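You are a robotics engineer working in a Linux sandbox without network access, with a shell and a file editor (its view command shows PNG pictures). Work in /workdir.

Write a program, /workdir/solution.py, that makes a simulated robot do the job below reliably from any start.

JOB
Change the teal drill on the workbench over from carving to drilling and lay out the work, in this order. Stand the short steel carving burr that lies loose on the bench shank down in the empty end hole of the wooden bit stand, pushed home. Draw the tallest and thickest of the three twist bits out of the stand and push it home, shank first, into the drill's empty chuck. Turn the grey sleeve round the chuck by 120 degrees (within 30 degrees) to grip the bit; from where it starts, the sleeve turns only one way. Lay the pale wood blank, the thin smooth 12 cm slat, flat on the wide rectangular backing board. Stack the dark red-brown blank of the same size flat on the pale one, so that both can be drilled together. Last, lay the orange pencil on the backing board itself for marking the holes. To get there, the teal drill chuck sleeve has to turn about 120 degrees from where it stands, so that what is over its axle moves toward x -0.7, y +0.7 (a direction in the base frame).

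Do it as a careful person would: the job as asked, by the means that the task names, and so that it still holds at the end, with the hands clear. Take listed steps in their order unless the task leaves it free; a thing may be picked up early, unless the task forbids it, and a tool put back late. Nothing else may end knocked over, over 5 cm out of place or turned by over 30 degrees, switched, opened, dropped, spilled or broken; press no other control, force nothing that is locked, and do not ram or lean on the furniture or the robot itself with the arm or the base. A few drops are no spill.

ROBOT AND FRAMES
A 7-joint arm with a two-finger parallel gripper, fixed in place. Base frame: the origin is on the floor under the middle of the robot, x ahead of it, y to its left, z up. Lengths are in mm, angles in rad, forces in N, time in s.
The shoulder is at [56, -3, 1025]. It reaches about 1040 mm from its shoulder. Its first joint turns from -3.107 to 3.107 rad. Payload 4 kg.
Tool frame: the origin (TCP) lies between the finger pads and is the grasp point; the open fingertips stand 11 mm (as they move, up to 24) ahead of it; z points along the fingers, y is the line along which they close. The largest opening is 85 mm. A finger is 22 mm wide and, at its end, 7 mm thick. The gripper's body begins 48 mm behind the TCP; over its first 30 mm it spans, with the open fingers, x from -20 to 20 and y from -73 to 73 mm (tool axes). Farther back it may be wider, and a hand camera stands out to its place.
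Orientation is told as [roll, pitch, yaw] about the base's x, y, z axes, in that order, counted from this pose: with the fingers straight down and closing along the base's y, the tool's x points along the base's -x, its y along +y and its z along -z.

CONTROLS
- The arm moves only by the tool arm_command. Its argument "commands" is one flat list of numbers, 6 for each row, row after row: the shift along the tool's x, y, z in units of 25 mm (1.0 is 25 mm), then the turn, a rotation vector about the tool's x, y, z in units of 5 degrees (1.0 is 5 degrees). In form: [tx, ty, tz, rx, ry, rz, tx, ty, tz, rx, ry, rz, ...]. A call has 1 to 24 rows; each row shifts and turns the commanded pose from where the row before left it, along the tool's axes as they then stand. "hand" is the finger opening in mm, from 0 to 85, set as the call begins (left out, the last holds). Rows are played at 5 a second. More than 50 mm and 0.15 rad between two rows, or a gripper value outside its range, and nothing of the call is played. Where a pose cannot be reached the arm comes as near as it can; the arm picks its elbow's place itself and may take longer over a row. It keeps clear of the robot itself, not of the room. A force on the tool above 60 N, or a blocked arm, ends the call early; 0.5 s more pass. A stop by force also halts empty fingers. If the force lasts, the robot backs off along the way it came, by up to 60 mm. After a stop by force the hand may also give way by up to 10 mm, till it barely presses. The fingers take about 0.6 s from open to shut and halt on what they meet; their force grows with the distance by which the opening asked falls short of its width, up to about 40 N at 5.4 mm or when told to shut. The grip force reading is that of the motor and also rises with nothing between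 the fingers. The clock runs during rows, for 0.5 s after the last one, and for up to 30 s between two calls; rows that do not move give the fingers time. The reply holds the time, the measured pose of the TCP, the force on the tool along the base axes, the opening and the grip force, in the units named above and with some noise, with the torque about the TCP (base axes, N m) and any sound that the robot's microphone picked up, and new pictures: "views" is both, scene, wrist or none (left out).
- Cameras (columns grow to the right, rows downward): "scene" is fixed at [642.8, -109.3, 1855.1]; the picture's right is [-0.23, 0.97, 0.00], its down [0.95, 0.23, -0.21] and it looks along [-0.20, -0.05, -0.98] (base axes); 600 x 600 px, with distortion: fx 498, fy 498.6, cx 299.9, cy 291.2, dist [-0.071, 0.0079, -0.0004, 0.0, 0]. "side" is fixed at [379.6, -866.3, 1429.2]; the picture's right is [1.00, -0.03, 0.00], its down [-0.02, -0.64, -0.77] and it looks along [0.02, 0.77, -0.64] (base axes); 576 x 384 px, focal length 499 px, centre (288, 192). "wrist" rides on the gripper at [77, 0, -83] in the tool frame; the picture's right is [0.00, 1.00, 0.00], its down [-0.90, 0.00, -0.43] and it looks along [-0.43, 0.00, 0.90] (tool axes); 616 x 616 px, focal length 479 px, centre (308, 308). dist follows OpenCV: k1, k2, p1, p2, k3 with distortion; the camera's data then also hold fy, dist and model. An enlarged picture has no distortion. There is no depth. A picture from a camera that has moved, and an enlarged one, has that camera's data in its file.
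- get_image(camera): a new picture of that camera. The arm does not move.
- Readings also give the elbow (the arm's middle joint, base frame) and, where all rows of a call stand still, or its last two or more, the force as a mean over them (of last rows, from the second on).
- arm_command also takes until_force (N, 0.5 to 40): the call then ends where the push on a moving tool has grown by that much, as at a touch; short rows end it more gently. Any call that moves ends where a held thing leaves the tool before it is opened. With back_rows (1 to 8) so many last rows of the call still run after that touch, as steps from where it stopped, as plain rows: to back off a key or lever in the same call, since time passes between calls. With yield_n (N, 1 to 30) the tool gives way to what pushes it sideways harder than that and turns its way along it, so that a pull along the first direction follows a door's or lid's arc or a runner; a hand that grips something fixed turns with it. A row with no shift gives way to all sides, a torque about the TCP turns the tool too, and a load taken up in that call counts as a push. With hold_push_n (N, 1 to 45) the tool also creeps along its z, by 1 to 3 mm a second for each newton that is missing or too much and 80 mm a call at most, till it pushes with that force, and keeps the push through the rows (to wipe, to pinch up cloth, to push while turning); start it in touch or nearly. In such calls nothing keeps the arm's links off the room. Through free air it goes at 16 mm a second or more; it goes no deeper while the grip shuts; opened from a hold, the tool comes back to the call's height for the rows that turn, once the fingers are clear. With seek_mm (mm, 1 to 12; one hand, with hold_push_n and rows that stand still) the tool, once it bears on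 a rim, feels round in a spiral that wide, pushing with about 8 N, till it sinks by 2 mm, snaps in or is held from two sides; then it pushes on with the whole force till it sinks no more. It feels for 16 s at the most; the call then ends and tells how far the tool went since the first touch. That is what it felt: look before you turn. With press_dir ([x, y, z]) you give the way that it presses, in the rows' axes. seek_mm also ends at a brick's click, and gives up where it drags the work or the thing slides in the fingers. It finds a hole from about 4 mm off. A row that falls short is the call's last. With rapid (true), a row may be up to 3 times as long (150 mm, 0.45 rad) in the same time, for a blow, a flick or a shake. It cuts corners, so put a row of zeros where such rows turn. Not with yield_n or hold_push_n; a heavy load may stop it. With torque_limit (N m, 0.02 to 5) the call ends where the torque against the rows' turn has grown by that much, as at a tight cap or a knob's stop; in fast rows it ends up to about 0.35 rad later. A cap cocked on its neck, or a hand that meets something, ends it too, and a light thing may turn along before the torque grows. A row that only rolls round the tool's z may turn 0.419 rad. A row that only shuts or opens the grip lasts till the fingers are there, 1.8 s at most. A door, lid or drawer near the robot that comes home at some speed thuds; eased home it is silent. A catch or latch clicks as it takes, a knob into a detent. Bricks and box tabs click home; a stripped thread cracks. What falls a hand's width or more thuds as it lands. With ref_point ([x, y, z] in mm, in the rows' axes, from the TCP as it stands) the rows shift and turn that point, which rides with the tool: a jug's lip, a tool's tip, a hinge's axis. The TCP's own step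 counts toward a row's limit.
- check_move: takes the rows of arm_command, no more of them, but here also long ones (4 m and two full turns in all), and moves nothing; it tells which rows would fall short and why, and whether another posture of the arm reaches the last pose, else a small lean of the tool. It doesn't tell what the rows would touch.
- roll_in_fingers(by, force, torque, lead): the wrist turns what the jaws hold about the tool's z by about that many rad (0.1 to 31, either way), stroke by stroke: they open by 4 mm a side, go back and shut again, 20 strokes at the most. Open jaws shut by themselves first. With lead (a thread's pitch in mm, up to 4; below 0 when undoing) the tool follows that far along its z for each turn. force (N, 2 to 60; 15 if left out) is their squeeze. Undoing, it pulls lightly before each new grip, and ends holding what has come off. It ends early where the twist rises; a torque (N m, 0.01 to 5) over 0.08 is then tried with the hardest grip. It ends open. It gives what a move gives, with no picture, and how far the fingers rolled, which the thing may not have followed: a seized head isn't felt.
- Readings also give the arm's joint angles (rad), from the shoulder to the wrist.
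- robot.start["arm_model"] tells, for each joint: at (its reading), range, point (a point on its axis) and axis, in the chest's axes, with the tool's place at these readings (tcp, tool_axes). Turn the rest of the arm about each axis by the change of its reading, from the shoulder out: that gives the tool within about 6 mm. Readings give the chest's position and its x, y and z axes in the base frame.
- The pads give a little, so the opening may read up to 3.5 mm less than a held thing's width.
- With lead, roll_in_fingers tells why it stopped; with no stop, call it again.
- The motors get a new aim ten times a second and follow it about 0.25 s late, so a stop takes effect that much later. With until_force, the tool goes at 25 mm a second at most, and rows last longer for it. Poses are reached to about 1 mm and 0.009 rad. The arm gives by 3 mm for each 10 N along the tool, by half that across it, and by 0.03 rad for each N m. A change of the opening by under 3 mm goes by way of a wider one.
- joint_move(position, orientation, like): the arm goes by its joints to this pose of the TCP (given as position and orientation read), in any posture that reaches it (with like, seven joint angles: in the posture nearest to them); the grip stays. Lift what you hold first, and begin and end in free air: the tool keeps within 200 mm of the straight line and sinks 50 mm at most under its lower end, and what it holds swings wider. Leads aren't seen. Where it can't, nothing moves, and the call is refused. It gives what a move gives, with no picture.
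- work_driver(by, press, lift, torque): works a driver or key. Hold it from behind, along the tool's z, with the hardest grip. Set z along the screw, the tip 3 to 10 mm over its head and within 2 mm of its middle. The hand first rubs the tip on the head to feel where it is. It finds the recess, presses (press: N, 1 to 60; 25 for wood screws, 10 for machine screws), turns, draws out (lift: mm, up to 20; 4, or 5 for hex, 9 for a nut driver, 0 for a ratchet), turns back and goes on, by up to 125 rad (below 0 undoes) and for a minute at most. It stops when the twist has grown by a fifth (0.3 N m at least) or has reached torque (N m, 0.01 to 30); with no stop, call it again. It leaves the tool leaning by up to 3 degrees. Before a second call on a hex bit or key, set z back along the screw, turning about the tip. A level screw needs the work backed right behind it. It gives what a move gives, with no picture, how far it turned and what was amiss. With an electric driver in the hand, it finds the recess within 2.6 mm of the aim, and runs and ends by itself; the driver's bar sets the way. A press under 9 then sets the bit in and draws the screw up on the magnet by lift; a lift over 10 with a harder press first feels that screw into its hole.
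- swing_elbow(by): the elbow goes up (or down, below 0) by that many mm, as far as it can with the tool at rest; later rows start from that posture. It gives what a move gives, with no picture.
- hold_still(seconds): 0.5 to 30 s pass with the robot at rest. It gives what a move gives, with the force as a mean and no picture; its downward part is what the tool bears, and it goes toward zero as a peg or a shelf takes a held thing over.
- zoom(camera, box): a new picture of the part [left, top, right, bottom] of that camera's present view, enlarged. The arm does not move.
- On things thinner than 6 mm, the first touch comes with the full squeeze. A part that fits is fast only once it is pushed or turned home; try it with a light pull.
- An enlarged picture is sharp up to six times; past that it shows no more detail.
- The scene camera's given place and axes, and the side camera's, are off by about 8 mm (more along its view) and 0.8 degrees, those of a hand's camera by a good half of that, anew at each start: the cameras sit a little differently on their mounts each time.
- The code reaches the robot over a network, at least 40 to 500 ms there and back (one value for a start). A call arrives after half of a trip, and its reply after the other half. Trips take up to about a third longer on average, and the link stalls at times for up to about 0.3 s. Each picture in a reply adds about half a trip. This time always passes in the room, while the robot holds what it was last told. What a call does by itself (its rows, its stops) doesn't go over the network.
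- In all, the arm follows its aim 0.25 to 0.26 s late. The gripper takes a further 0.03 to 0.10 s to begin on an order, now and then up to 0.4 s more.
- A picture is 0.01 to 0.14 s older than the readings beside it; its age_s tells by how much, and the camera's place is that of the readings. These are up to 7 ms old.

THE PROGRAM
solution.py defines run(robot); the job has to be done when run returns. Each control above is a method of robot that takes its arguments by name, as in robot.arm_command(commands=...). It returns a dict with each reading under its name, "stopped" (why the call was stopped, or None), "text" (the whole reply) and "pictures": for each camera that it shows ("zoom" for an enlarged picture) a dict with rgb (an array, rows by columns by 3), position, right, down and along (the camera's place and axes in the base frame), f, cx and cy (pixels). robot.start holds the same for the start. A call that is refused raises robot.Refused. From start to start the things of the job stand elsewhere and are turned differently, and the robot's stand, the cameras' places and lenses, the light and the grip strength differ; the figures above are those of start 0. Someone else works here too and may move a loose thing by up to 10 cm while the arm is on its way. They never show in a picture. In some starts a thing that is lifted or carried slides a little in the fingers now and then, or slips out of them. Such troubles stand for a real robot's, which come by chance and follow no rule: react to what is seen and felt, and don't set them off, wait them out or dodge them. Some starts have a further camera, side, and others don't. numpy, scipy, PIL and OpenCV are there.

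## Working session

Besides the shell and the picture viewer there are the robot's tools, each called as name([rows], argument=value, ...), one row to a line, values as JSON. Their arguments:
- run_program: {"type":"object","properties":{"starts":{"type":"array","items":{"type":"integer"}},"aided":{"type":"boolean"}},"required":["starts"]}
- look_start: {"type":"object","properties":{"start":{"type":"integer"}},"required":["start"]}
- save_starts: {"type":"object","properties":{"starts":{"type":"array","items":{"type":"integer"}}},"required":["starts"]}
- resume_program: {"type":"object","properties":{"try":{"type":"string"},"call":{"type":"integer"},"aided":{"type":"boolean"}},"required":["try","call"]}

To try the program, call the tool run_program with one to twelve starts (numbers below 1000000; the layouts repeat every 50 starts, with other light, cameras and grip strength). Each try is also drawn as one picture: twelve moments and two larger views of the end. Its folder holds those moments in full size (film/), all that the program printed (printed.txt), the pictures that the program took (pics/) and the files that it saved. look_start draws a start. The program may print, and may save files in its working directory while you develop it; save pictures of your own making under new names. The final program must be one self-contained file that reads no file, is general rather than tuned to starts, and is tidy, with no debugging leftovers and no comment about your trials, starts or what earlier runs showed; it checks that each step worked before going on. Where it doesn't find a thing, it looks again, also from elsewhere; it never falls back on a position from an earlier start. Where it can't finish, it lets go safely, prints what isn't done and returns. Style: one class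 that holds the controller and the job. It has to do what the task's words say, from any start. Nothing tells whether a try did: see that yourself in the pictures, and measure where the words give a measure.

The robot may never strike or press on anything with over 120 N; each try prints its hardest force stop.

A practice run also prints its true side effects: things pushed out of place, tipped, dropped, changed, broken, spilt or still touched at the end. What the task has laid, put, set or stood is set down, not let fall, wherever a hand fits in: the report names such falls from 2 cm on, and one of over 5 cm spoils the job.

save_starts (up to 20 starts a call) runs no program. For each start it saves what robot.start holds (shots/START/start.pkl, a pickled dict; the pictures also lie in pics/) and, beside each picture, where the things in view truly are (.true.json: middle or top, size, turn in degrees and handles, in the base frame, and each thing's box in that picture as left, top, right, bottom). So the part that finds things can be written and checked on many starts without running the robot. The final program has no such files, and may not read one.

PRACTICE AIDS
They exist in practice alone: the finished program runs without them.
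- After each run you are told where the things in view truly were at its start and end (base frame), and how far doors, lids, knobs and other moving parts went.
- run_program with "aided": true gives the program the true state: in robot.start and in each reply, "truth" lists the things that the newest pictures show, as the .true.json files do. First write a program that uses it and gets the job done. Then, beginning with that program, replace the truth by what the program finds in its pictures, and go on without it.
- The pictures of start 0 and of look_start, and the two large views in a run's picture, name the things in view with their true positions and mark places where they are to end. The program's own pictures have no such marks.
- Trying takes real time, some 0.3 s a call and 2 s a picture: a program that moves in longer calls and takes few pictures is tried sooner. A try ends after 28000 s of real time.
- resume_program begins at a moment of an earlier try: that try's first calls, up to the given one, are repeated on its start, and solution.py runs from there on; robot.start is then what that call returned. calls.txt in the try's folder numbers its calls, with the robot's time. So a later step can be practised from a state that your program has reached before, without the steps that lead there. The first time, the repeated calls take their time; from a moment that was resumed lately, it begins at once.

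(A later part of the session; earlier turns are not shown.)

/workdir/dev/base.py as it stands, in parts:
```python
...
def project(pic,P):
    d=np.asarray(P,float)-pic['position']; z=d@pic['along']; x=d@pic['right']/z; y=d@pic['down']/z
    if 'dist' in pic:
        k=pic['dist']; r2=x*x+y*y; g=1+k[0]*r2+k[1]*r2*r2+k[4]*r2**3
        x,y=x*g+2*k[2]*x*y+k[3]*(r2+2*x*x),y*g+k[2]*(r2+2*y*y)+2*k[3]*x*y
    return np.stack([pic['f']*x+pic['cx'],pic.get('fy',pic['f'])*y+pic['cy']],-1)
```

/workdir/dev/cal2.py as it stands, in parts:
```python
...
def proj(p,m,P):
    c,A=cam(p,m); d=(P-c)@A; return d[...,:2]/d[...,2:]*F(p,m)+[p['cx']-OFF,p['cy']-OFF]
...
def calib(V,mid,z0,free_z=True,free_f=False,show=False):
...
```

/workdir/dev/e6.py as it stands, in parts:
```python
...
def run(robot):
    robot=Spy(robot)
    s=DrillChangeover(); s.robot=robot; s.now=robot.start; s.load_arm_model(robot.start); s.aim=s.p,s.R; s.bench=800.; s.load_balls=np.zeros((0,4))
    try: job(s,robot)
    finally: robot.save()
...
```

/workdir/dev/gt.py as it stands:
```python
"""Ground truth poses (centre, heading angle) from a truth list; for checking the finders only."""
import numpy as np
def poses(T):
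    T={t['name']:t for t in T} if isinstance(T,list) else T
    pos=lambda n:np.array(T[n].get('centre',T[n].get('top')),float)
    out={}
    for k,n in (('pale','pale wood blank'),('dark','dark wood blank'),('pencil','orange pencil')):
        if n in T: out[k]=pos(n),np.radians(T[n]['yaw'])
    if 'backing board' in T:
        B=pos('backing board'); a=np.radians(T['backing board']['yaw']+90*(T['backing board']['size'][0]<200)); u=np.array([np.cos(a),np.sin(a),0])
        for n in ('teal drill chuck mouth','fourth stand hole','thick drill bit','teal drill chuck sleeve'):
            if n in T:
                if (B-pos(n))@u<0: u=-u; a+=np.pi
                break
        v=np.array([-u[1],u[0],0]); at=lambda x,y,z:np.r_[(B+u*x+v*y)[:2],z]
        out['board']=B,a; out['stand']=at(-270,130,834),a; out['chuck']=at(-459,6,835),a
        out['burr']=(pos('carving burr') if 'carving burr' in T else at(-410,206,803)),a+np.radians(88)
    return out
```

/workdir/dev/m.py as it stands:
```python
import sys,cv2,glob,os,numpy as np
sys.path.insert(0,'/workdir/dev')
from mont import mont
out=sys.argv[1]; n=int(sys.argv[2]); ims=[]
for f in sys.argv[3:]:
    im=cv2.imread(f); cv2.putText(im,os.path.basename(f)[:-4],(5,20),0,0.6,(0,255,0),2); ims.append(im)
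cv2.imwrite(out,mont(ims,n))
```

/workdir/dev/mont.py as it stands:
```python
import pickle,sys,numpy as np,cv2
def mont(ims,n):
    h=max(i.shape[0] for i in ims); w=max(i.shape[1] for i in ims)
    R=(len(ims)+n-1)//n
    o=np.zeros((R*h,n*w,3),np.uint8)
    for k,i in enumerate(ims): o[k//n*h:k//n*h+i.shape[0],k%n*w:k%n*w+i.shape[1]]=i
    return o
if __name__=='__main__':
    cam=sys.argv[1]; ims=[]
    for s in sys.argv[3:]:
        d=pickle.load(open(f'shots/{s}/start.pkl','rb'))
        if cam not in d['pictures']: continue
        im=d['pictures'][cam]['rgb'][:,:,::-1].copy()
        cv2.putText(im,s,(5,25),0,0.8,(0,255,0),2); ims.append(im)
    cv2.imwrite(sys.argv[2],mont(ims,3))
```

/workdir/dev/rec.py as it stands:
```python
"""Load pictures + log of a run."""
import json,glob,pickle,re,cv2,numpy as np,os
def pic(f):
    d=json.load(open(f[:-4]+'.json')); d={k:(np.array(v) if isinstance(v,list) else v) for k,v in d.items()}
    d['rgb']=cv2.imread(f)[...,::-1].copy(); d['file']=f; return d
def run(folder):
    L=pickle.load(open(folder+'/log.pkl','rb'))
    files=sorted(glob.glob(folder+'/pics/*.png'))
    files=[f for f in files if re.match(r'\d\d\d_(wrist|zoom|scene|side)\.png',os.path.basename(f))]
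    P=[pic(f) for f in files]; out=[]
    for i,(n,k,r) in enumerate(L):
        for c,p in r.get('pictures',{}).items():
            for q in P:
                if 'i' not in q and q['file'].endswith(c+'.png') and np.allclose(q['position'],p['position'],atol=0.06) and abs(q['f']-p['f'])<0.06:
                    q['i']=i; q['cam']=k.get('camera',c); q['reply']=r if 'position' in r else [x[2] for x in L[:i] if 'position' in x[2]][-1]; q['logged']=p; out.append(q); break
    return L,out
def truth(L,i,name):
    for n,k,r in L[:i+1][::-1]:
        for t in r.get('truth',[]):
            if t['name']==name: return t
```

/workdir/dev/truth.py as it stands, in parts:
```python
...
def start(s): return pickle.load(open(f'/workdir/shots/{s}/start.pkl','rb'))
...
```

View /tmp/v/a.png

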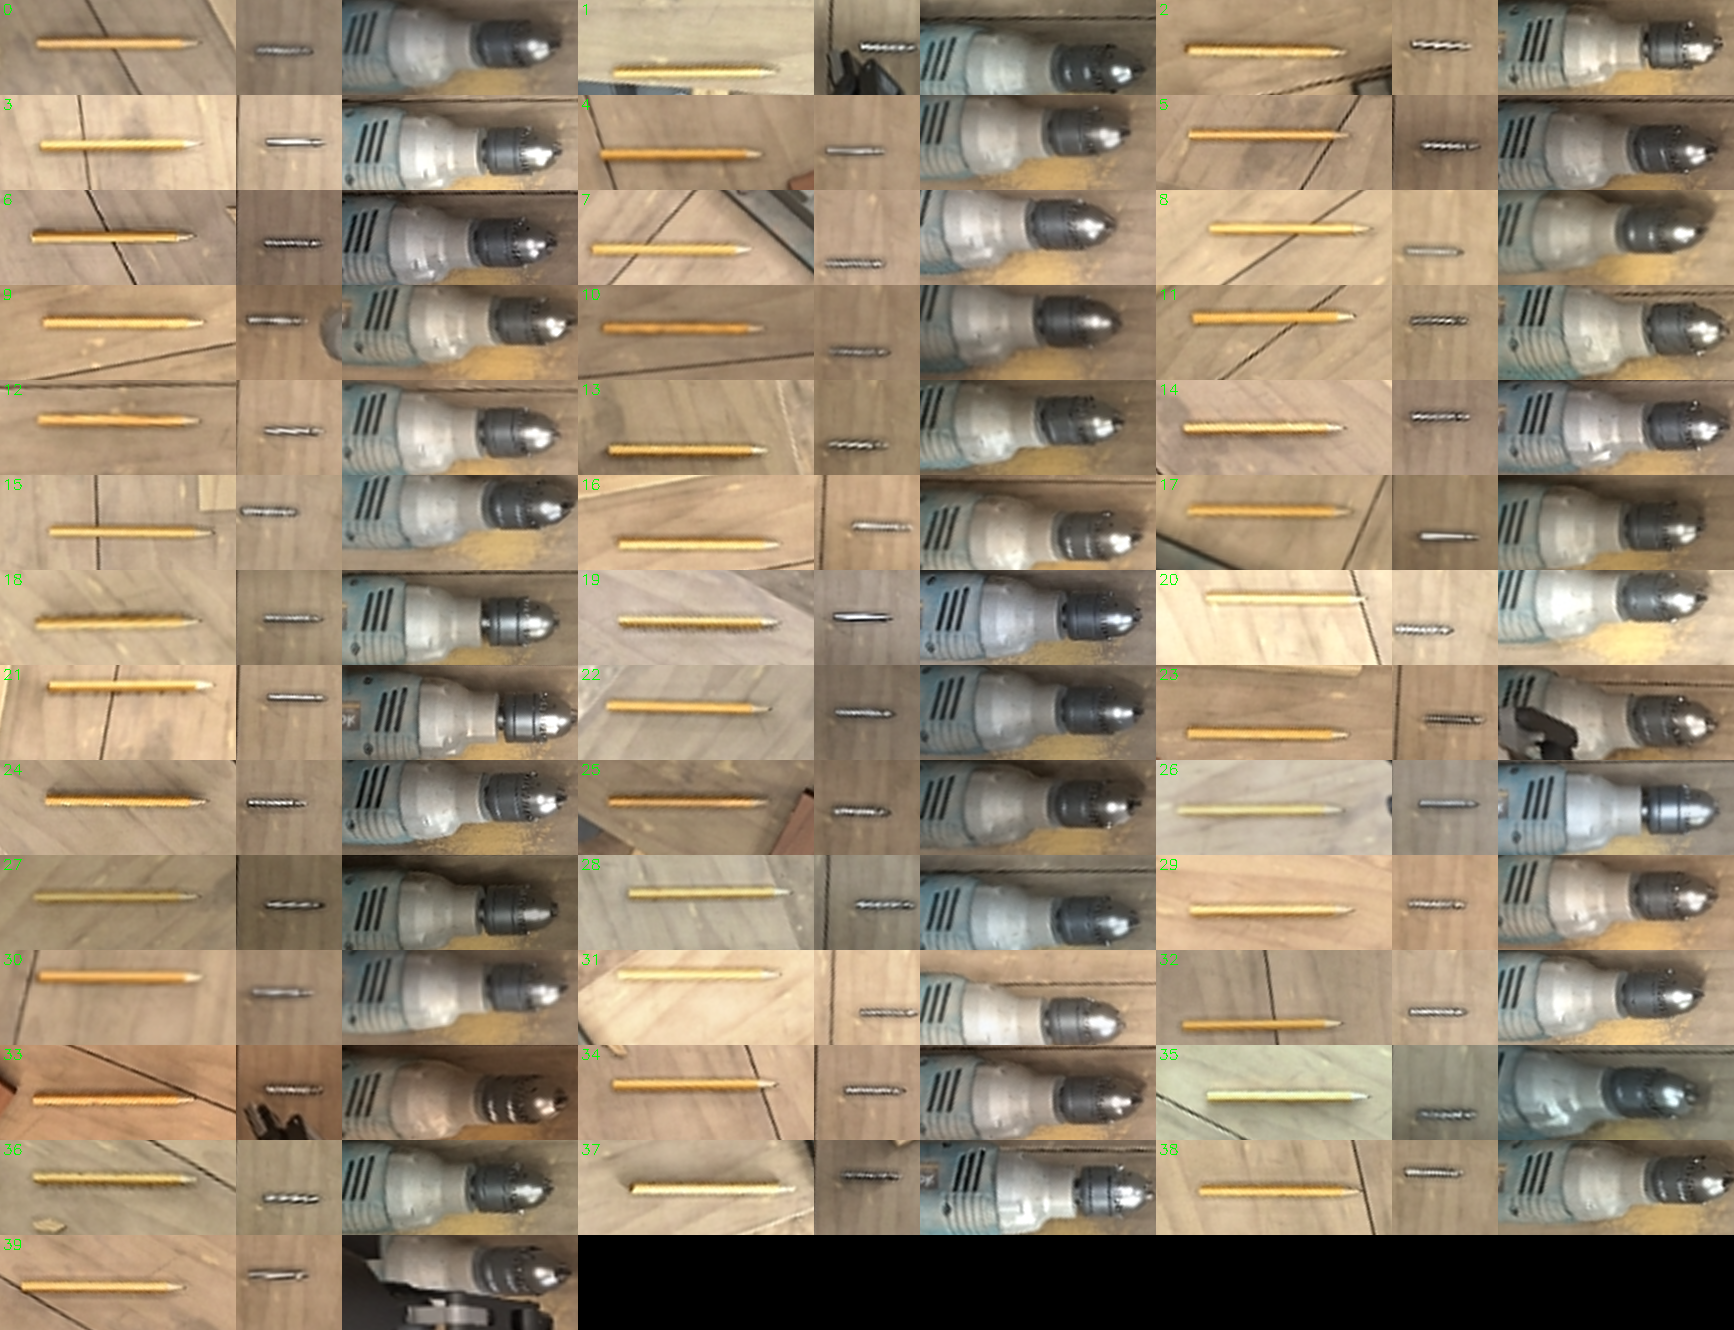

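```bash
cd /workdir; cat > dev/find2.py <<'E'
import sys,time; sys.path.insert(0,'/workdir/dev')
import numpy as np,cv2,truth,gt
from scipy import ndimage
from base import project
cv2.setNumThreads(1)
np.set_printoptions(precision=2,suppress=True,linewidth=200)
# length,width,height, colour, spread
K=dict(pale=(120,45,18,(.24,.02,.08),(.17,.06,.07)),dark=(120,45,18,(-.22,.14,.05),(.2,.05,.06)),pencil=(130,8,4,(.12,.10,.35),(.3,.12,.2)),
 board=(360,130,22,(.10,0,.035),(.10,.04,.04)),stand=(125,50,34,(-.12,.07,.08),(.3,.04,.06)),burr=(48,6,3,(0,-.10,-.13),(1,.07,.09)),chuck=(60,40,35,(-.3,-.11,-.13),(.5,.06,.07)))
def relative(p,kind,mid,half,res):
    L,W,H,col,sp=K[kind]
    t=np.arange(-half,half+.1,res); x,y=np.meshgrid(t,t); P=np.dstack([x+mid[0],y+mid[1],np.full(x.shape,800.+H)])
    uv=project(p,P).astype(np.float32)-.5; ok=(uv.min(-1)>0)&(uv.max(-1)<p['rgb'].shape[0]-1)
    px=np.linalg.norm(uv[len(t)//2,len(t)//2]-uv[len(t)//2,len(t)//2+1])
    F=cv2.remap(cv2.GaussianBlur(p['rgb'].astype(np.float32)+8,(0,0),.3*px+.01),uv,None,cv2.INTER_LINEAR,borderMode=cv2.BORDER_REPLICATE)
    k=max(1,int((3*W+40)/res/9)); small=np.where(ok[...,None],F,np.median(F[ok],0))[k//2::k,k//2::k]
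    bg=cv2.resize(ndimage.median_filter(small,(9,9,1),mode='reflect'),F.shape[:2])
    r=F/bg; return P,ok,np.dstack([r.mean(-1)-1,r[...,0]-r[...,1],r[...,1]-r[...,2]])
def search(p,kind,mid,half,res,n=5):
    L,W,H,col,sp=K[kind]
    P,ok,rel=relative(p,kind,mid,half,res)
    d1=np.exp(-(((rel-col)/sp)**2).sum(-1)/2); d0=np.exp(-((rel/sp)**2).sum(-1)/2)
    like=d1/(d1+d0+.05)
    G=rel*np.float32([1,2,2]); gx=cv2.Sobel(G,-1,1,0)/8; gy=cv2.Sobel(G,-1,0,1)/8
    xx,yy,xy=(gx*gx).sum(-1),(gy*gy).sum(-1),(gx*gy).sum(-1); nrm=xx+yy+.025**2
    maps=(np.dstack([like,(xx-yy)/nrm,2*xy/nrm])*ok[...,None]).astype(np.float32)
    N=len(P); out=[]; l,w=L/res,W/res
    for a in np.arange(0,np.pi,min(3*res/L,.1)):
        M=cv2.getRotationMatrix2D(((N-1)/2,(N-1)/2),np.degrees(a),1); lk,c,s=cv2.split(cv2.warpAffine(maps,M,(N,N)))
        across=c*np.float32(np.cos(2*a))+s*np.float32(np.sin(2*a))
        def box(m,bl,bw,*offs):
            b=cv2.blur(m,(int(bl)|1,int(bw)|1)); return np.array([np.roll(b,(round(y),round(x)),(0,1)) for x,y in offs])
        fill=box(lk,l/3,w*.7,(-l/3,0),(0,0),(l/3,0)); g=8/res
        spill=np.r_[box(lk,l,g/2,(0,w/2+g),(0,-w/2-g)),box(lk,g*1.5,w*.7,(l/2+2*g,0),(-l/2-2*g,0))]
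        sides=box(-across,l/2,1,(l/4,w/2),(-l/4,w/2),(l/4,-w/2),(-l/4,-w/2)); ends=box(across,1,w*.8,(l/2,0),(-l/2,0))
        e=np.r_[sides,ends]
        sc=(fill.min(0)+fill.mean(0)-spill.max(0)-spill.mean(0))/2*WC+((e.min(0)+e.mean(0))/2 if W>10 else sides.mean(0)*.5)*WE
        for j in np.argwhere((sc==cv2.dilate(sc,np.ones((15,15))))&(sc>.5*sc.max())):
            x,y=cv2.invertAffineTransform(M)@[j[1],j[0],1]; out.append((sc[tuple(j)],P[0,0]+[x*res,y*res,0],a))
    out.sort(key=lambda o:-o[0]); keep=[]
    for o in out:
        if all(np.linalg.norm(o[1]-k[1])>max(40,L*.4) for k in keep): keep.append(o)
        if len(keep)==n: break
    return keep
WC=1;WE=1
if __name__=='__main__':
  for kind in sys.argv[1:]:
    rows=[];t=time.time()
    for s in range(40):
        p=truth.start(s)['pictures']['scene']; G=gt.poses(truth.truth(s))
        if kind not in G: continue
        c,a=G[kind]; u=np.array([np.cos(G['board'][1]),np.sin(G['board'][1]),0]); v=np.array([-u[1],u[0],0])
        if kind=='chuck': c=c+u*15
        mid=p['position']+p['along']*(800-p['position'][2])/p['along'][2]
        out=search(p,kind,mid,660,float(np.clip(K[kind][1]/15,2,4)))
        good=[o for o in out if np.linalg.norm((o[1]-c)[:2])<40]; bad=[o for o in out if np.linalg.norm((o[1]-c)[:2])>=40]+[(0,c)]
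        g=good[0][0] if good else 0; rows.append((g,bad[0][0]))
        d=bad[0][1]-G['board'][0]
        if g<bad[0][0]+.12: print(kind,s,'good %.2f bad %.2f at'%(g,bad[0][0]),int(d@u),int(d@v),flush=True)
    rows=np.array(rows); print(kind,'good',np.percentile(rows[:,0],[0,10,50,90]),'bad',np.percentile(rows[:,1],[10,50,90,100]),'%.1fs'%((time.time()-t)/40),flush=True)
E
export OMP_NUM_THREADS=1 OPENBLAS_NUM_THREADS=1; (timeout 560 python3 dev/find2.py pale dark pencil > /tmp/o1 &  timeout 560 python3 dev/find2.py stand burr chuck board >/tmp/o2; wait); cat /tmp/o1 /tmp/o2
```

```text
pale 27 good 0.68 bad 0.76 at 10 268
pale 31 good 0.67 bad 0.79 at -285 145
pale 32 good 0.86 bad 0.74 at 3 146
pale good [0.67 1.04 1.44 1.54] bad [0.73 0.77 0.83 0.96] 0.6s
dark good [1.54 1.65 1.72 1.75] bad [0.78 0.9  1.   1.15] 0.7s
pencil 20 good 0.52 bad 0.49 at -91 -288
pencil 27 good 0.77 bad 0.65 at -279 567
pencil 29 good 0.62 bad 0.58 at -188 722
pencil 31 good 0.54 bad 0.54 at -368 379
pencil 37 good 0.65 bad 0.55 at -66 -271
pencil good [0.52 0.66 0.88 1.05] bad [0.48 0.53 0.6  0.65] 1.9s
stand 0 good 1.37 bad 1.40 at 179 159
stand 1 good 1.35 bad 1.40 at 18 151
stand 2 good 1.26 bad 1.46 at 181 189
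stand 3 good 1.38 bad 1.40 at -35 204
stand 4 good 1.40 bad 1.31 at 149 147
stand 6 good 1.22 bad 1.43 at -38 256
stand 7 good 1.45 bad 1.37 at 137 143
stand 8 good 1.37 bad 1.29 at 135 279
stand 9 good 1.30 bad 1.41 at 213 217
stand 11 good 1.36 bad 1.28 at -4 208
stand 12 good 1.37 bad 1.47 at 192 271
stand 13 good 1.19 bad 1.29 at 178 253
stand 14 good 1.31 bad 1.43 at 199 211
stand 15 good 1.39 bad 1.42 at -163 195
stand 16 good 1.36 bad 1.51 at -11 239
stand 17 good 1.29 bad 1.45 at 40 275
stand 18 good 1.35 bad 1.44 at 0 146
stand 19 good 1.37 bad 1.43 at -27 137
stand 20 good 1.46 bad 1.48 at 18 178
stand 21 good 1.31 bad 1.46 at 16 220
stand 22 good 1.29 bad 1.42 at -83 283
stand 24 good 1.23 bad 1.40 at -10 294
stand 26 good 1.42 bad 1.43 at -226 279
stand 27 good 1.26 bad 1.47 at 2 257
stand 28 good 1.42 bad 1.43 at 83 307
stand 29 good 1.40 bad 1.35 at 99 138
stand 30 good 1.26 bad 1.36 at 23 231
stand 32 good 1.46 bad 1.39 at 1 143
stand 33 good 1.18 bad 1.29 at 86 254
stand 34 good 1.48 bad 1.54 at 168 287
stand 35 good 1.44 bad 1.51 at 19 114
stand 36 good 1.38 bad 1.53 at 61 223
stand 37 good 1.32 bad 1.36 at 237 152
stand 38 good 1.35 bad 1.41 at 39 241
stand 39 good 1.31 bad 1.47 at -195 257
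stand good [1.18 1.25 1.37 1.46] bad [1.29 1.41 1.48 1.54] 0.5s
burr 0 good 0.00 bad 1.15 at 415 402
burr 1 good 0.89 bad 1.03 at 423 430
burr 2 good 0.00 bad 0.91 at 229 -380
burr 3 good 0.00 bad 0.94 at -67 -259
burr 4 good 0.84 bad 0.93 at 364 -125
burr 5 good 0.79 bad 1.13 at 416 410
burr 6 good 0.78 bad 0.98 at 365 -104
burr 7 good 0.00 bad 0.95 at -607 28
burr 8 good 0.00 bad 0.94 at -646 406
burr 9 good 0.87 bad 1.06 at 424 402
burr 10 good 0.00 bad 1.02 at 148 -389
burr 11 good 0.00 bad 1.00 at -493 678
burr 12 good 0.00 bad 0.94 at -583 44
burr 13 good 0.00 bad 1.14 at 396 392
burr 14 good 0.79 bad 0.93 at -574 39
burr 15 good 0.72 bad 0.95 at -123 -273
burr 16 good 0.87 bad 0.87 at -115 -242
burr 17 good 0.90 bad 1.04 at 415 421
burr 18 good 0.79 bad 0.84 at 373 -110
burr 19 good 0.00 bad 1.24 at 421 409
burr 20 good 0.00 bad 1.20 at 396 387
burr 21 good 0.83 bad 0.94 at -49 -264
burr 22 good 0.94 bad 1.00 at 375 -103
burr 23 good 0.00 bad 0.82 at 145 -362
burr 24 good 0.00 bad 0.94 at -821 672
burr 25 good 0.86 bad 0.80 at 243 349
burr 26 good 0.00 bad 0.81 at -159 -257
burr 27 good 0.00 bad 0.96 at 161 -342
burr 28 good 0.00 bad 1.20 at 418 416
burr 29 good 0.00 bad 1.10 at 423 396
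burr 30 good 0.86 bad 0.95 at 445 416
burr 31 good 0.00 bad 0.98 at -83 -239
burr 32 good 0.00 bad 1.08 at 345 -119
burr 33 good 0.00 bad 0.91 at -167 -462
burr 34 good 0.00 bad 0.81 at -728 494
burr 35 good 0.00 bad 0.92 at -608 36
burr 36 good 0.00 bad 1.02 at -452 735
burr 37 good 0.00 bad 1.00 at -573 40
burr 38 good 0.00 bad 1.06 at 414 405
burr 39 good 0.77 bad 0.88 at -188 339
burr good [0.   0.   0.   0.87] bad [0.84 0.95 1.14 1.24] 1.2s
chuck 0 good 0.00 bad 0.81 at 128 -341
chuck 1 good 0.00 bad 0.91 at -480 28
chuck 2 good 0.00 bad 0.79 at -305 350
chuck 3 good 0.63 bad 0.78 at -666 -62
chuck 4 good 0.00 bad 0.74 at 83 382
chuck 5 good 0.00 bad 0.91 at 125 -325
chuck 6 good 0.00 bad 0.97 at -226 376
chuck 7 good 0.60 bad 1.00 at 109 -339
chuck 8 good 0.00 bad 0.74 at -523 593
chuck 9 good 0.00 bad 0.84 at -652 -80
chuck 10 good 0.00 bad 0.80 at -691 -82
chuck 11 good 0.00 bad 0.88 at -904 38
chuck 12 good 0.00 bad 0.85 at 124 -323
chuck 13 good 0.00 bad 0.83 at 109 -339
chuck 14 good 0.00 bad 0.95 at 131 -335
chuck 15 good 0.00 bad 0.89 at -24 752
chuck 16 good 0.00 bad 0.83 at -608 424
chuck 17 good 0.00 bad 0.89 at -271 577
chuck 18 good 0.00 bad 0.99 at -225 503
chuck 19 good 0.00 bad 0.93 at -227 423
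chuck 20 good 0.63 bad 0.77 at -252 387
chuck 21 good 0.00 bad 0.85 at -287 380
chuck 22 good 0.00 bad 0.76 at -464 460
chuck 23 good 0.78 bad 0.91 at 133 -317
chuck 25 good 0.00 bad 0.89 at -206 484
chuck 26 good 0.00 bad 0.83 at 47 417
chuck 27 good 0.00 bad 0.70 at 215 -264
chuck 28 good 0.00 bad 0.80 at -669 -52
chuck 29 good 0.00 bad 0.93 at 128 -341
chuck 30 good 0.00 bad 0.76 at -479 349
chuck 31 good 0.57 bad 0.89 at 500 97
chuck 32 good 0.58 bad 0.91 at -121 296
chuck 34 good 0.00 bad 0.81 at -766 448
chuck 35 good 0.00 bad 1.09 at -672 310
chuck 36 good 0.00 bad 0.74 at -679 -73
chuck 37 good 0.00 bad 0.77 at -541 655
chuck 38 good 0.63 bad 0.74 at -650 -74
chuck 39 good 0.63 bad 1.07 at 138 -349
chuck good [0.   0.   0.   0.63] bad [0.74 0.83 0.97 1.09] 0.5s
board good [0.94 1.16 1.24 1.35] bad [0.3  0.36 0.49 0.64] 0.5s
```

```bash
cd /workdir; cat > dev/find3.py <<'E'
import sys,time; sys.path.insert(0,'/workdir/dev')
import numpy as np,cv2,truth,gt,rec,pickle,os
from scipy import ndimage
from base import project
cv2.setNumThreads(1)
np.set_printoptions(precision=2,suppress=True,linewidth=200)
# colour: mean, spread of (brightness, red, yellow, roughness)
C=dict(bench=((0,0,0,.0),(.2,.04,.05,.05)),pale=((.22,.02,.08,0),(.12,.04,.04,.04)),dark=((-.22,.14,.05,0),(.12,.04,.04,.04)),orange=((.12,.10,.35,.1),(.25,.1,.15,.3)),
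 board=((.10,0,.035,0),(.07,.03,.025,.04)),stand=((-.2,.07,.08,.07),(.15,.03,.04,.04)),steel=((0,-.08,-.11,.15),(.4,.04,.05,.15)),
 sleeve=((-.35,-.1,-.11,.1),(.2,.04,.05,.1)),gearbox=((.35,-.16,-.18,.03),(.25,.07,.07,.06)),teal=((-.05,-.15,-.11,.08),(.2,.06,.05,.08)))
# height, [(length,width,colour)]
K=dict(pale=(18,[(40,45,'pale')]*3),dark=(18,[(40,45,'dark')]*3),pencil=(4,[(44,8,'orange')]*3),board=(22,[(120,130,'board')]*3),stand=(34,[(42,50,'stand')]*3),
 burr=(3,[(24,6,'steel')]*2),chuck=(40,[(110,70,'teal'),(56,50,'gearbox'),(56,40,'sleeve')]))
def relative(p,H,W,mid,half,res):
    t=np.arange(-half,half+.1,res); x,y=np.meshgrid(t,t); P=np.dstack([x+mid[0],y+mid[1],np.full(x.shape,800.+H)])
    uv=project(p,P).astype(np.float32)-.5; ok=(uv.min(-1)>0)&(uv.max(-1)<p['rgb'].shape[0]-1)
    px=np.linalg.norm(uv[len(t)//2,len(t)//2]-uv[len(t)//2,len(t)//2+1])
    F=cv2.remap(cv2.GaussianBlur(p['rgb'].astype(np.float32)+8,(0,0),.3*px+.01),uv,None,cv2.INTER_LINEAR,borderMode=cv2.BORDER_REPLICATE)
    g=np.median(p['rgb'][::8,::8].reshape(-1,3)+8.,0).astype(np.float32)
    k=max(1,int((3*W+40)/res/9)); small=np.where(ok[...,None],F,g)[k//2::k,k//2::k]
    bg=cv2.resize(ndimage.median_filter(small,(9,9,1),mode='reflect'),F.shape[:2])/g
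    l=bg.mean(-1,keepdims=True); bg=g*np.clip(l,.55,1.6)*np.clip(bg/l,.97,1.03)
    r=F/bg; rel=np.dstack([r.mean(-1)-1,r[...,0]-r[...,1],r[...,1]-r[...,2]])
    G=rel*np.float32([1,2,2]); gx=cv2.Sobel(G,-1,1,0)/8; gy=cv2.Sobel(G,-1,0,1)/8
    xx,yy,xy=(gx*gx).sum(-1),(gy*gy).sum(-1),(gx*gy).sum(-1); nrm=xx+yy+.025**2
    return P,np.dstack([rel,np.sqrt(xx+yy)])*ok[...,None],np.dstack([(xx-yy)/nrm,2*xy/nrm])*ok[...,None]
def data():
    D=[]
    for s in range(40):
        D.append((f's{s}',truth.start(s)['pictures']['scene'],gt.poses(truth.truth(s))))
    return D
def wrists():
    D=[]
    for s in (0,3,6,36,39):
        L,P=rec.run(f'/workdir/runs/009_start{s}'); G=gt.poses(truth.truth(s))
        for p in [p for p in P if 'wrist' in p['file']][1:9]: D.append((f"w{s}:{p['file'][-13:-10]}",p,G))
    return D
def centre(kind,G):
    c,a=G[kind]; u=np.array([np.cos(a),np.sin(a),0])
    if kind=='chuck': c=c-u*68
    if kind=='pencil': c=c-u*4
    return c,a
def resolution(kind): return float(np.clip(K[kind][1][0][1]/15,2,4))
def search(p,kind,mid,half,n=5,feats=False,only=None):
    H,parts=K[kind]; res=resolution(kind); L=sum(x[0] for x in parts); W=parts[0][1]
    P,look,edge=relative(p,H,W,mid,half,res); N=len(P); out=[]
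    for a in only or np.arange(0,np.pi*(1+(parts[0]!=parts[-1])),min(3*res/L,.1) if kind!='chuck' else .1):
        M=cv2.getRotationMatrix2D(((N-1)/2,(N-1)/2),np.degrees(a),1)
        lk=cv2.warpAffine(look,M,(N,N)); across=cv2.warpAffine(edge@np.float32([np.cos(2*a),np.sin(2*a)]),M,(N,N))
        memo={}
        def box(name,bl,bw,x,y):
            key=name,bl,bw
            if key not in memo:
                b=cv2.blur(across if name=='edge' else lk,(int(bl/res)|1,int(bw/res)|1)); memo[key,0]=b
                if name!='edge': m,s=np.float32(C[name]); d=(b-m)/s; b=1/(1+(d*d)@np.ones(4,np.float32)/4)
                memo[key]=b
            if feats: F.append((name,np.roll(memo[key,0],(-round(y/res),-round(x/res)),(0,1))))
            return np.roll(memo[key],(-round(y/res),-round(x/res)),(0,1))
        fill=[];around=[];e=[];x=-L/2;F=[]
        for l,w,name in parts:
            x+=l/2; fill.append(box(name,l*.8,w*.7,x,0))
            for sg in (1,-1): around.append(box('bench',l,10,x,sg*(w/2+12))); e.append(-box('edge',l,0,x,sg*w/2))
            x+=l/2
        for sg in (1,-1):
            around.append(box('bench',16,w*.7,sg*(L/2+18),0))
            if W>10: e.append(box('edge',0,w*.8,sg*L/2,0))
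        fill,around,e=map(np.array,(fill,around,e))
        sc=(fill.min(0)+fill.mean(0))/2*around.mean(0)*(.5+.5*e.mean(0))
        for j in np.argwhere((sc==cv2.dilate(sc,np.ones((15,15))))&(sc>.5*sc.max())):
            x,y=cv2.invertAffineTransform(M)@[j[1],j[0],1]; out.append((sc[tuple(j)],P[0,0]+[x*res,y*res,0],a,[(nm,f[tuple(j)]) for nm,f in F]))
    out.sort(key=lambda o:-o[0]); keep=[]
    for o in out:
        if all(np.linalg.norm(o[1]-k[1])>max(40,L*.4) for k in keep): keep.append(o)
        if len(keep)==n: break
    return keep
if __name__=='__main__' and sys.argv[1]=='stats':
  for D in (data(),wrists()):
    for kind in K:
        S={}
        for tag,p,G in D:
            c,a=centre(kind,G); L=sum(x[0] for x in K[kind][1]); u=np.array([np.cos(a),np.sin(a),0])
            uv=project(p,np.array([c+u*L/2,c-u*L/2]))
            if uv.min()<10 or uv.max()>590 or (tag[0]=='w' and ((uv[:,1]>410)&(abs(uv[:,0]-308)>140)).any()): continue
            o=[o for o in search(p,kind,c,L+100,feats=True,only=[a-.02,a,a+.02]) if np.linalg.norm((o[1]-c)[:2])<40]
            if o:
                for nm,f in o[0][3]: S.setdefault(nm,[]).append(f)
                S.setdefault('score',[]).append(o[0][0])
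        print(kind)
        for nm,v in S.items(): print('   ',nm,len(v),*np.percentile(v,[5,50,95],axis=0).round(2))
elif __name__=='__main__':
  D=data()
  for kind in sys.argv[1:]:
    rows=[];t=time.time()
    for s,p,G in D:
        c,a=centre(kind,G); u=np.array([np.cos(G['board'][1]),np.sin(G['board'][1]),0]); v=np.array([-u[1],u[0],0])
        mid=p['position']+p['along']*(800-p['position'][2])/p['along'][2]
        out=search(p,kind,mid,660)
        good=[o for o in out if np.linalg.norm((o[1]-c)[:2])<40]; bad=[o for o in out if np.linalg.norm((o[1]-c)[:2])>=40]+[(0,c)]
        g=good[0][0] if good else 0; rows.append((g,bad[0][0]))
        d=bad[0][1]-G['board'][0]
        if g<bad[0][0]*1.15: print(kind,s,'good %.2f bad %.2f at'%(g,bad[0][0]),int(d@u),int(d@v),flush=True)
    rows=np.array(rows); print(kind,'good',np.percentile(rows[:,0],[0,10,50,90]),'bad',np.percentile(rows[:,1],[10,50,90,100]),'%.1fs'%((time.time()-t)/40),flush=True)
E
export OMP_NUM_THREADS=1 OPENBLAS_NUM_THREADS=1; python3 dev/find3.py stats
```

```text
pale
    pale 114 [ 0.11 -0.05  0.06  0.03] [0.2  0.02 0.09 0.04] [0.28 0.05 0.11 0.06]
    bench 304 [-0.24 -0.01 -0.02  0.02] [-0.06  0.    0.    0.04] [0.03 0.01 0.02 0.08]
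    edge 304 -0.96 -0.86 0.91
    score 38 0.27 0.54 0.66
dark
    dark 120 [-0.23  0.12  0.02  0.02] [-0.18  0.14  0.05  0.02] [-0.13  0.15  0.07  0.03]
    bench 320 [-0.2  -0.02 -0.02  0.02] [-0.02 -0.    0.    0.04] [0.07 0.01 0.01 0.07]
    edge 320 -0.95 -0.88 0.91
    score 40 0.54 0.65 0.73
pencil
    orange 120 [-0.08 -0.01  0.14  0.13] [0.04 0.04 0.24 0.2 ] [0.17 0.13 0.32 0.26]
    bench 320 [-0.07 -0.01 -0.02  0.02] [-0.01 -0.   -0.01  0.02] [0.04 0.01 0.01 0.05]
    edge 240 -0.98 -0.89 -0.73
    score 40 0.44 0.64 0.78
board
    board 120 [ 0.04 -0.01  0.02  0.02] [0.08 0.   0.03 0.02] [0.13 0.01 0.04 0.03]
    bench 320 [-0.23 -0.01 -0.02  0.03] [-0.07  0.   -0.    0.04] [0.   0.01 0.02 0.11]
    edge 320 -0.98 -0.85 0.93
    score 40 0.45 0.53 0.63
stand
    stand 120 [-0.25  0.04  0.04  0.08] [-0.18  0.05  0.06  0.09] [-0.1   0.06  0.08  0.11]
    bench 320 [-0.34 -0.02 -0.02  0.02] [-0.06 -0.   -0.    0.04] [0.03 0.01 0.01 0.1 ]
    edge 320 -0.95 -0.74 0.85
    score 40 0.37 0.47 0.66
burr
    steel 80 [-0.23 -0.08 -0.12  0.11] [-0.06 -0.06 -0.09  0.19] [ 0.06 -0.04 -0.06  0.3 ]
    bench 240 [-0.07 -0.01 -0.01  0.01] [ 0.01 -0.   -0.    0.02] [0.04 0.01 0.01 0.07]
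    edge 160 -0.91 -0.79 -0.62
    score 40 0.5 0.67 0.76
chuck
    teal 36 [-0.09 -0.15 -0.14  0.1 ] [-0.02 -0.12 -0.12  0.11] [ 0.07 -0.11 -0.1   0.13]
    bench 288 [-0.5  -0.14 -0.13  0.03] [-0.08  0.   -0.    0.08] [0.16 0.04 0.16 0.2 ]
    edge 288 -0.94 -0.61 0.16
    gearbox 36 [-0.01 -0.13 -0.19  0.09] [ 0.25 -0.11 -0.16  0.11] [ 0.37 -0.09 -0.12  0.15]
    sleeve 36 [-0.39 -0.1  -0.16  0.12] [-0.24 -0.08 -0.13  0.18] [-0.09 -0.07 -0.1   0.26]
    score 36 0.16 0.19 0.24
pale
    pale 18 [ 0.14 -0.1   0.02  0.02] [0.22 0.   0.05 0.04] [0.31 0.03 0.1  0.06]
    bench 48 [-0.55 -0.01 -0.02  0.  ] [0.   0.   0.   0.03] [0.34 0.05 0.07 0.1 ]
    edge 48 -0.97 -0.78 0.87
    score 6 0.2 0.36 0.5
dark
pencil
board
stand
    stand 90 [-0.3   0.04  0.04  0.09] [-0.2   0.05  0.05  0.1 ] [-0.1   0.06  0.07  0.14]
    bench 240 [-0.31 -0.02 -0.03  0.03] [-0.04 -0.   -0.01  0.05] [0.11 0.04 0.04 0.12]
    edge 240 -0.94 -0.73 0.88
    score 30 0.21 0.39 0.54
burr
    steel 36 [-0.15 -0.09 -0.12  0.2 ] [-0.02 -0.07 -0.1   0.25] [ 0.11 -0.06 -0.07  0.32]
    bench 108 [-0.04 -0.01 -0.01  0.02] [ 0.01 -0.   -0.    0.03] [0.06 0.01 0.01 0.06]
    edge 72 -0.98 -0.83 -0.52
    score 18 0.56 0.65 0.75
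chuck
```

```bash
cd /workdir; python3 - <<'E'
import re
s=open('dev/find3.py').read()
a=s.index("C=dict("); b=s.index("def relative")
s=s[:a]+'''C=dict(bench=((-.03,0,0,.03),(.25,.03,.03,.05)),pale=((.21,.02,.08,.035),(.12,.06,.04,.03)),dark=((-.18,.14,.05,.025),(.12,.03,.04,.03)),orange=((.05,.05,.25,.2),(.2,.08,.09,.12)),
 board=((.08,0,.03,.02),(.08,.03,.025,.03)),stand=((-.19,.05,.06,.095),(.15,.025,.03,.03)),steel=((-.04,-.065,-.095,.21),(.25,.03,.04,.1)),
 sleeve=((-.28,-.085,-.125,.16),(.15,.03,.04,.08)),gearbox=((.25,-.12,-.16,.09),(.2,.04,.05,.06)),teal=((-.05,-.14,-.12,.12),(.15,.04,.04,.06)))
K=dict(pale=(18,[(40,45,'pale')]*3),dark=(18,[(40,45,'dark')]*3),pencil=(4,[(44,8,'orange')]*3),board=(22,[(120,130,'board')]*3),stand=(34,[(42,50,'stand')]*3),
 burr=(3,[(24,6,'steel')]*2),chuck=(40,[(50,66,'teal'),(65,48,'gearbox'),(62,38,'sleeve')]))
'''+s[b:]
s=s.replace('c=c-u*68','c=c-u*46')
open('dev/find3.py','w').write(s)
E
export OMP_NUM_THREADS=1 OPENBLAS_NUM_THREADS=1; (timeout 560 python3 dev/find3.py pale dark pencil > /tmp/o1 &  timeout 560 python3 dev/find3.py stand burr chuck board >/tmp/o2; wait); cat /tmp/o1 /tmp/o2
```

```text
pale s22 good 0.00 bad 0.36 at -153 -3
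pale s24 good 0.37 bad 0.34 at 125 32
pale s27 good 0.30 bad 0.33 at 115 44
pale s31 good 0.00 bad 0.31 at 233 -250
pale good [0.   0.36 0.7  0.86] bad [0.32 0.33 0.35 0.37] 5.2s
dark good [0.45 0.67 0.8  0.86] bad [0.14 0.16 0.18 0.21] 2.3s
stand s33 good 0.49 bad 0.44 at 190 161
stand good [0.41 0.57 0.68 0.75] bad [0.31 0.36 0.42 0.49] 1.3s
burr s0 good 0.69 bad 0.79 at 411 398
burr s1 good 0.64 bad 0.71 at 413 428
burr s7 good 0.65 bad 0.66 at 466 387
burr s11 good 0.53 bad 0.54 at -822 30
burr s20 good 0.70 bad 0.72 at 394 383
burr s23 good 0.38 bad 0.42 at 153 -312
burr s28 good 0.76 bad 0.77 at 414 414
burr s29 good 0.73 bad 0.74 at 419 394
burr s31 good 0.41 bad 0.68 at 398 403
burr good [0.38 0.63 0.75 0.82] bad [0.43 0.54 0.71 0.79] 2.6s
chuck s1 good 0.20 bad 0.21 at -231 -355
chuck s13 good 0.25 bad 0.31 at -404 -437
chuck s18 good 0.25 bad 0.27 at -241 -378
chuck s23 good 0.25 bad 0.23 at -113 -379
chuck s33 good 0.22 bad 0.20 at -229 -367
chuck s39 good 0.23 bad 0.30 at -232 -388
chuck good [0.2  0.25 0.32 0.36] bad [0.19 0.22 0.27 0.31] 2.8s
board s6 good 0.52 bad 0.51 at -365 -157
board s20 good 0.53 bad 0.47 at -429 -188
board s22 good 0.52 bad 0.48 at -372 -107
board good [0.52 0.63 0.7  0.79] bad [0.44 0.47 0.5  0.53] 2.5s
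```

```bash
cd /workdir; sed -i 's/\*around.mean(0)\*(.5+.5\*e.mean(0))/*(around.mean(0)+around.max(0))\/2*e.mean(0)/' dev/find3.py
export OMP_NUM_THREADS=1 OPENBLAS_NUM_THREADS=1; (timeout 570 python3 dev/find3.py pale pencil > /tmp/o1 &  timeout 570 python3 dev/find3.py stand chuck board >/tmp/o2; wait); cat /tmp/o1 /tmp/o2; python3 dev/m.py /tmp/v/a.png 3 shots/{22,24,27,31,20,23}/pics/000_scene.png
```

```text
pale s22 good 0.27 bad 0.24 at -115 41
pale s27 good 0.25 bad 0.24 at 115 44
pale s31 good 0.00 bad 0.21 at -135 58
pale good [0.   0.41 0.71 0.82] bad [0.22 0.24 0.25 0.28] 1.7s
pencil good [0.39 0.55 0.72 0.82] bad [0.24 0.25 0.29 0.34] 6.1s
stand good [0.41 0.56 0.64 0.7 ] bad [0.17 0.22 0.28 0.36] 1.4s
chuck s1 good 0.22 bad 0.20 at -189 662
chuck s18 good 0.22 bad 0.23 at -630 22
chuck s23 good 0.21 bad 0.21 at -109 -379
chuck s37 good 0.17 bad 0.17 at -250 351
chuck s39 good 0.22 bad 0.24 at -236 -383
chuck good [0.17 0.22 0.34 0.38] bad [0.17 0.19 0.21 0.24] 2.1s
board good [0.54 0.64 0.73 0.78] bad [0.19 0.22 0.33 0.42] 2.1s
```

View /tmp/v/a.png

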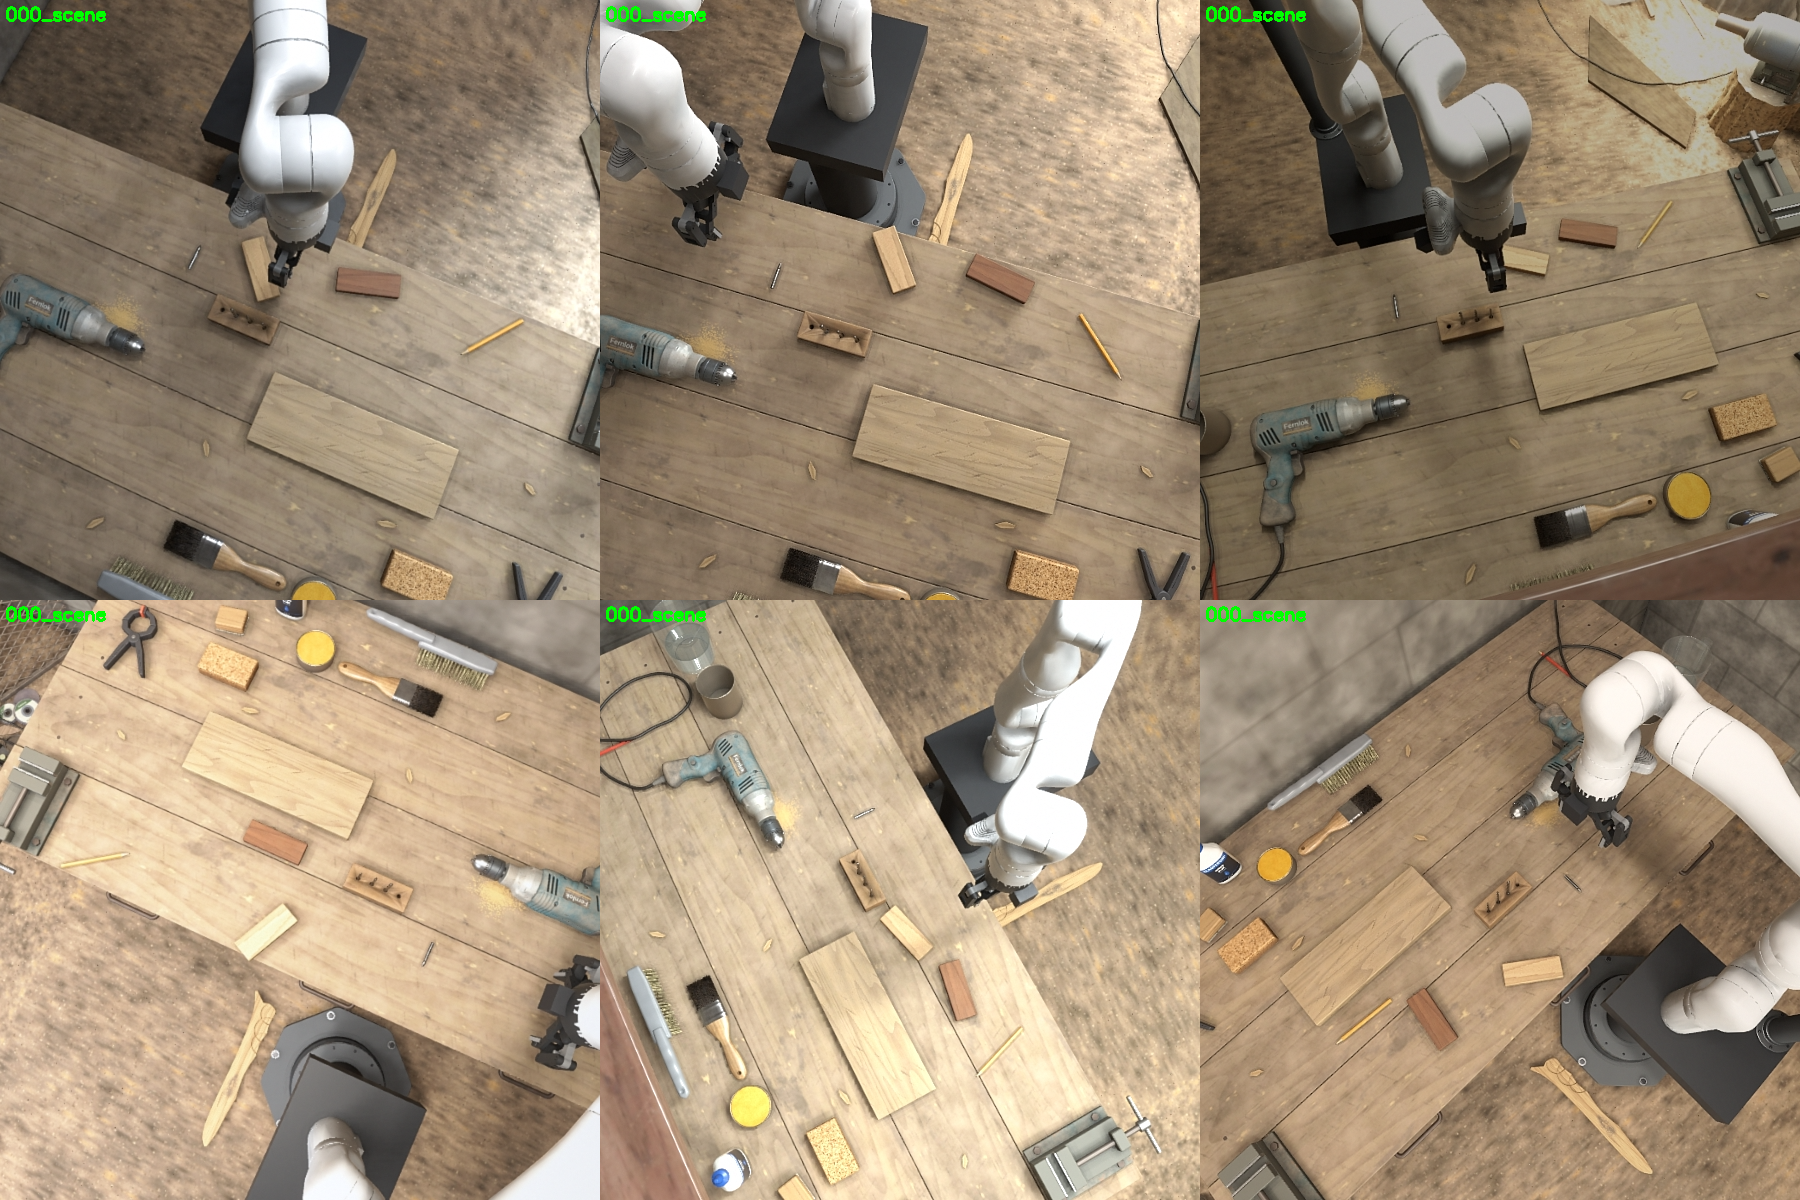

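```bash
cd /workdir; cat > /tmp/t.py <<'E'
import sys; sys.path.insert(0,'/workdir/dev')
from cal2 import *
import gt,truth,pickle
M={}
for s in (0,3,6,36,39):
    L,P=rec.run(f'/workdir/runs/009_start{s}'); V=[p for p in P if p['cam']=='wrist' and 'wrist' in p['file']][1:9]
    G=gt.poses(truth.truth(s)); M[s]=calib(V,(G['stand'][0]+G['burr'][0])/2,800)
pickle.dump(M,open('/tmp/M.pkl','wb'))
s=6; m=M[s]; L,P=rec.run(f'/workdir/runs/009_start{s}'); G=gt.poses(truth.truth(s)); Zs=[p for p in P if 'zoom' in p['file']]; W=[p for p in P if 'wrist' in p['file']]
def rect(p,c,a,x0,x1,h,res,step):
    u=np.array([np.cos(a),np.sin(a),0]); v=np.array([-u[1],u[0],0]); x,y=np.meshgrid(np.arange(x0,x1,res),np.arange(-h,h,res))
    im=cv2.remap(p['rgb'],proj(p,m,c+[0,0,m[6]-800]+x[...,None]*u+y[...,None]*v).astype(np.float32),None,cv2.INTER_CUBIC)[...,::-1].copy()
    for t in range(x0,x1,step):
        for q in range(-h,h,step): cv2.circle(im,(int((t-x0)/res),int((q+h)/res)),1,(0,0,255) if t==0 or q==0 else (0,255,0),-1)
        if t%(2*step)==0: cv2.putText(im,str(t),(int((t-x0)/res)-5,12),0,.4,(255,255,255),1)
    return im
a=rect(W[7],*G['chuck'],-130,70,45,.125,5); b=rect(Zs[0],*G['chuck'],-30,56,24,.1,2); c=rect(Zs[1],*G['burr'],-30,30,8,.05,2)
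o=np.zeros((720+480+320,1600,3),np.uint8); o[:720]=a; o[720:1200,:b.shape[1]]=b; o[1200:,:1200]=c
cv2.imwrite('/tmp/v/a.png',o)
E
python3 /tmp/t.py
```

```text
(no output)
```

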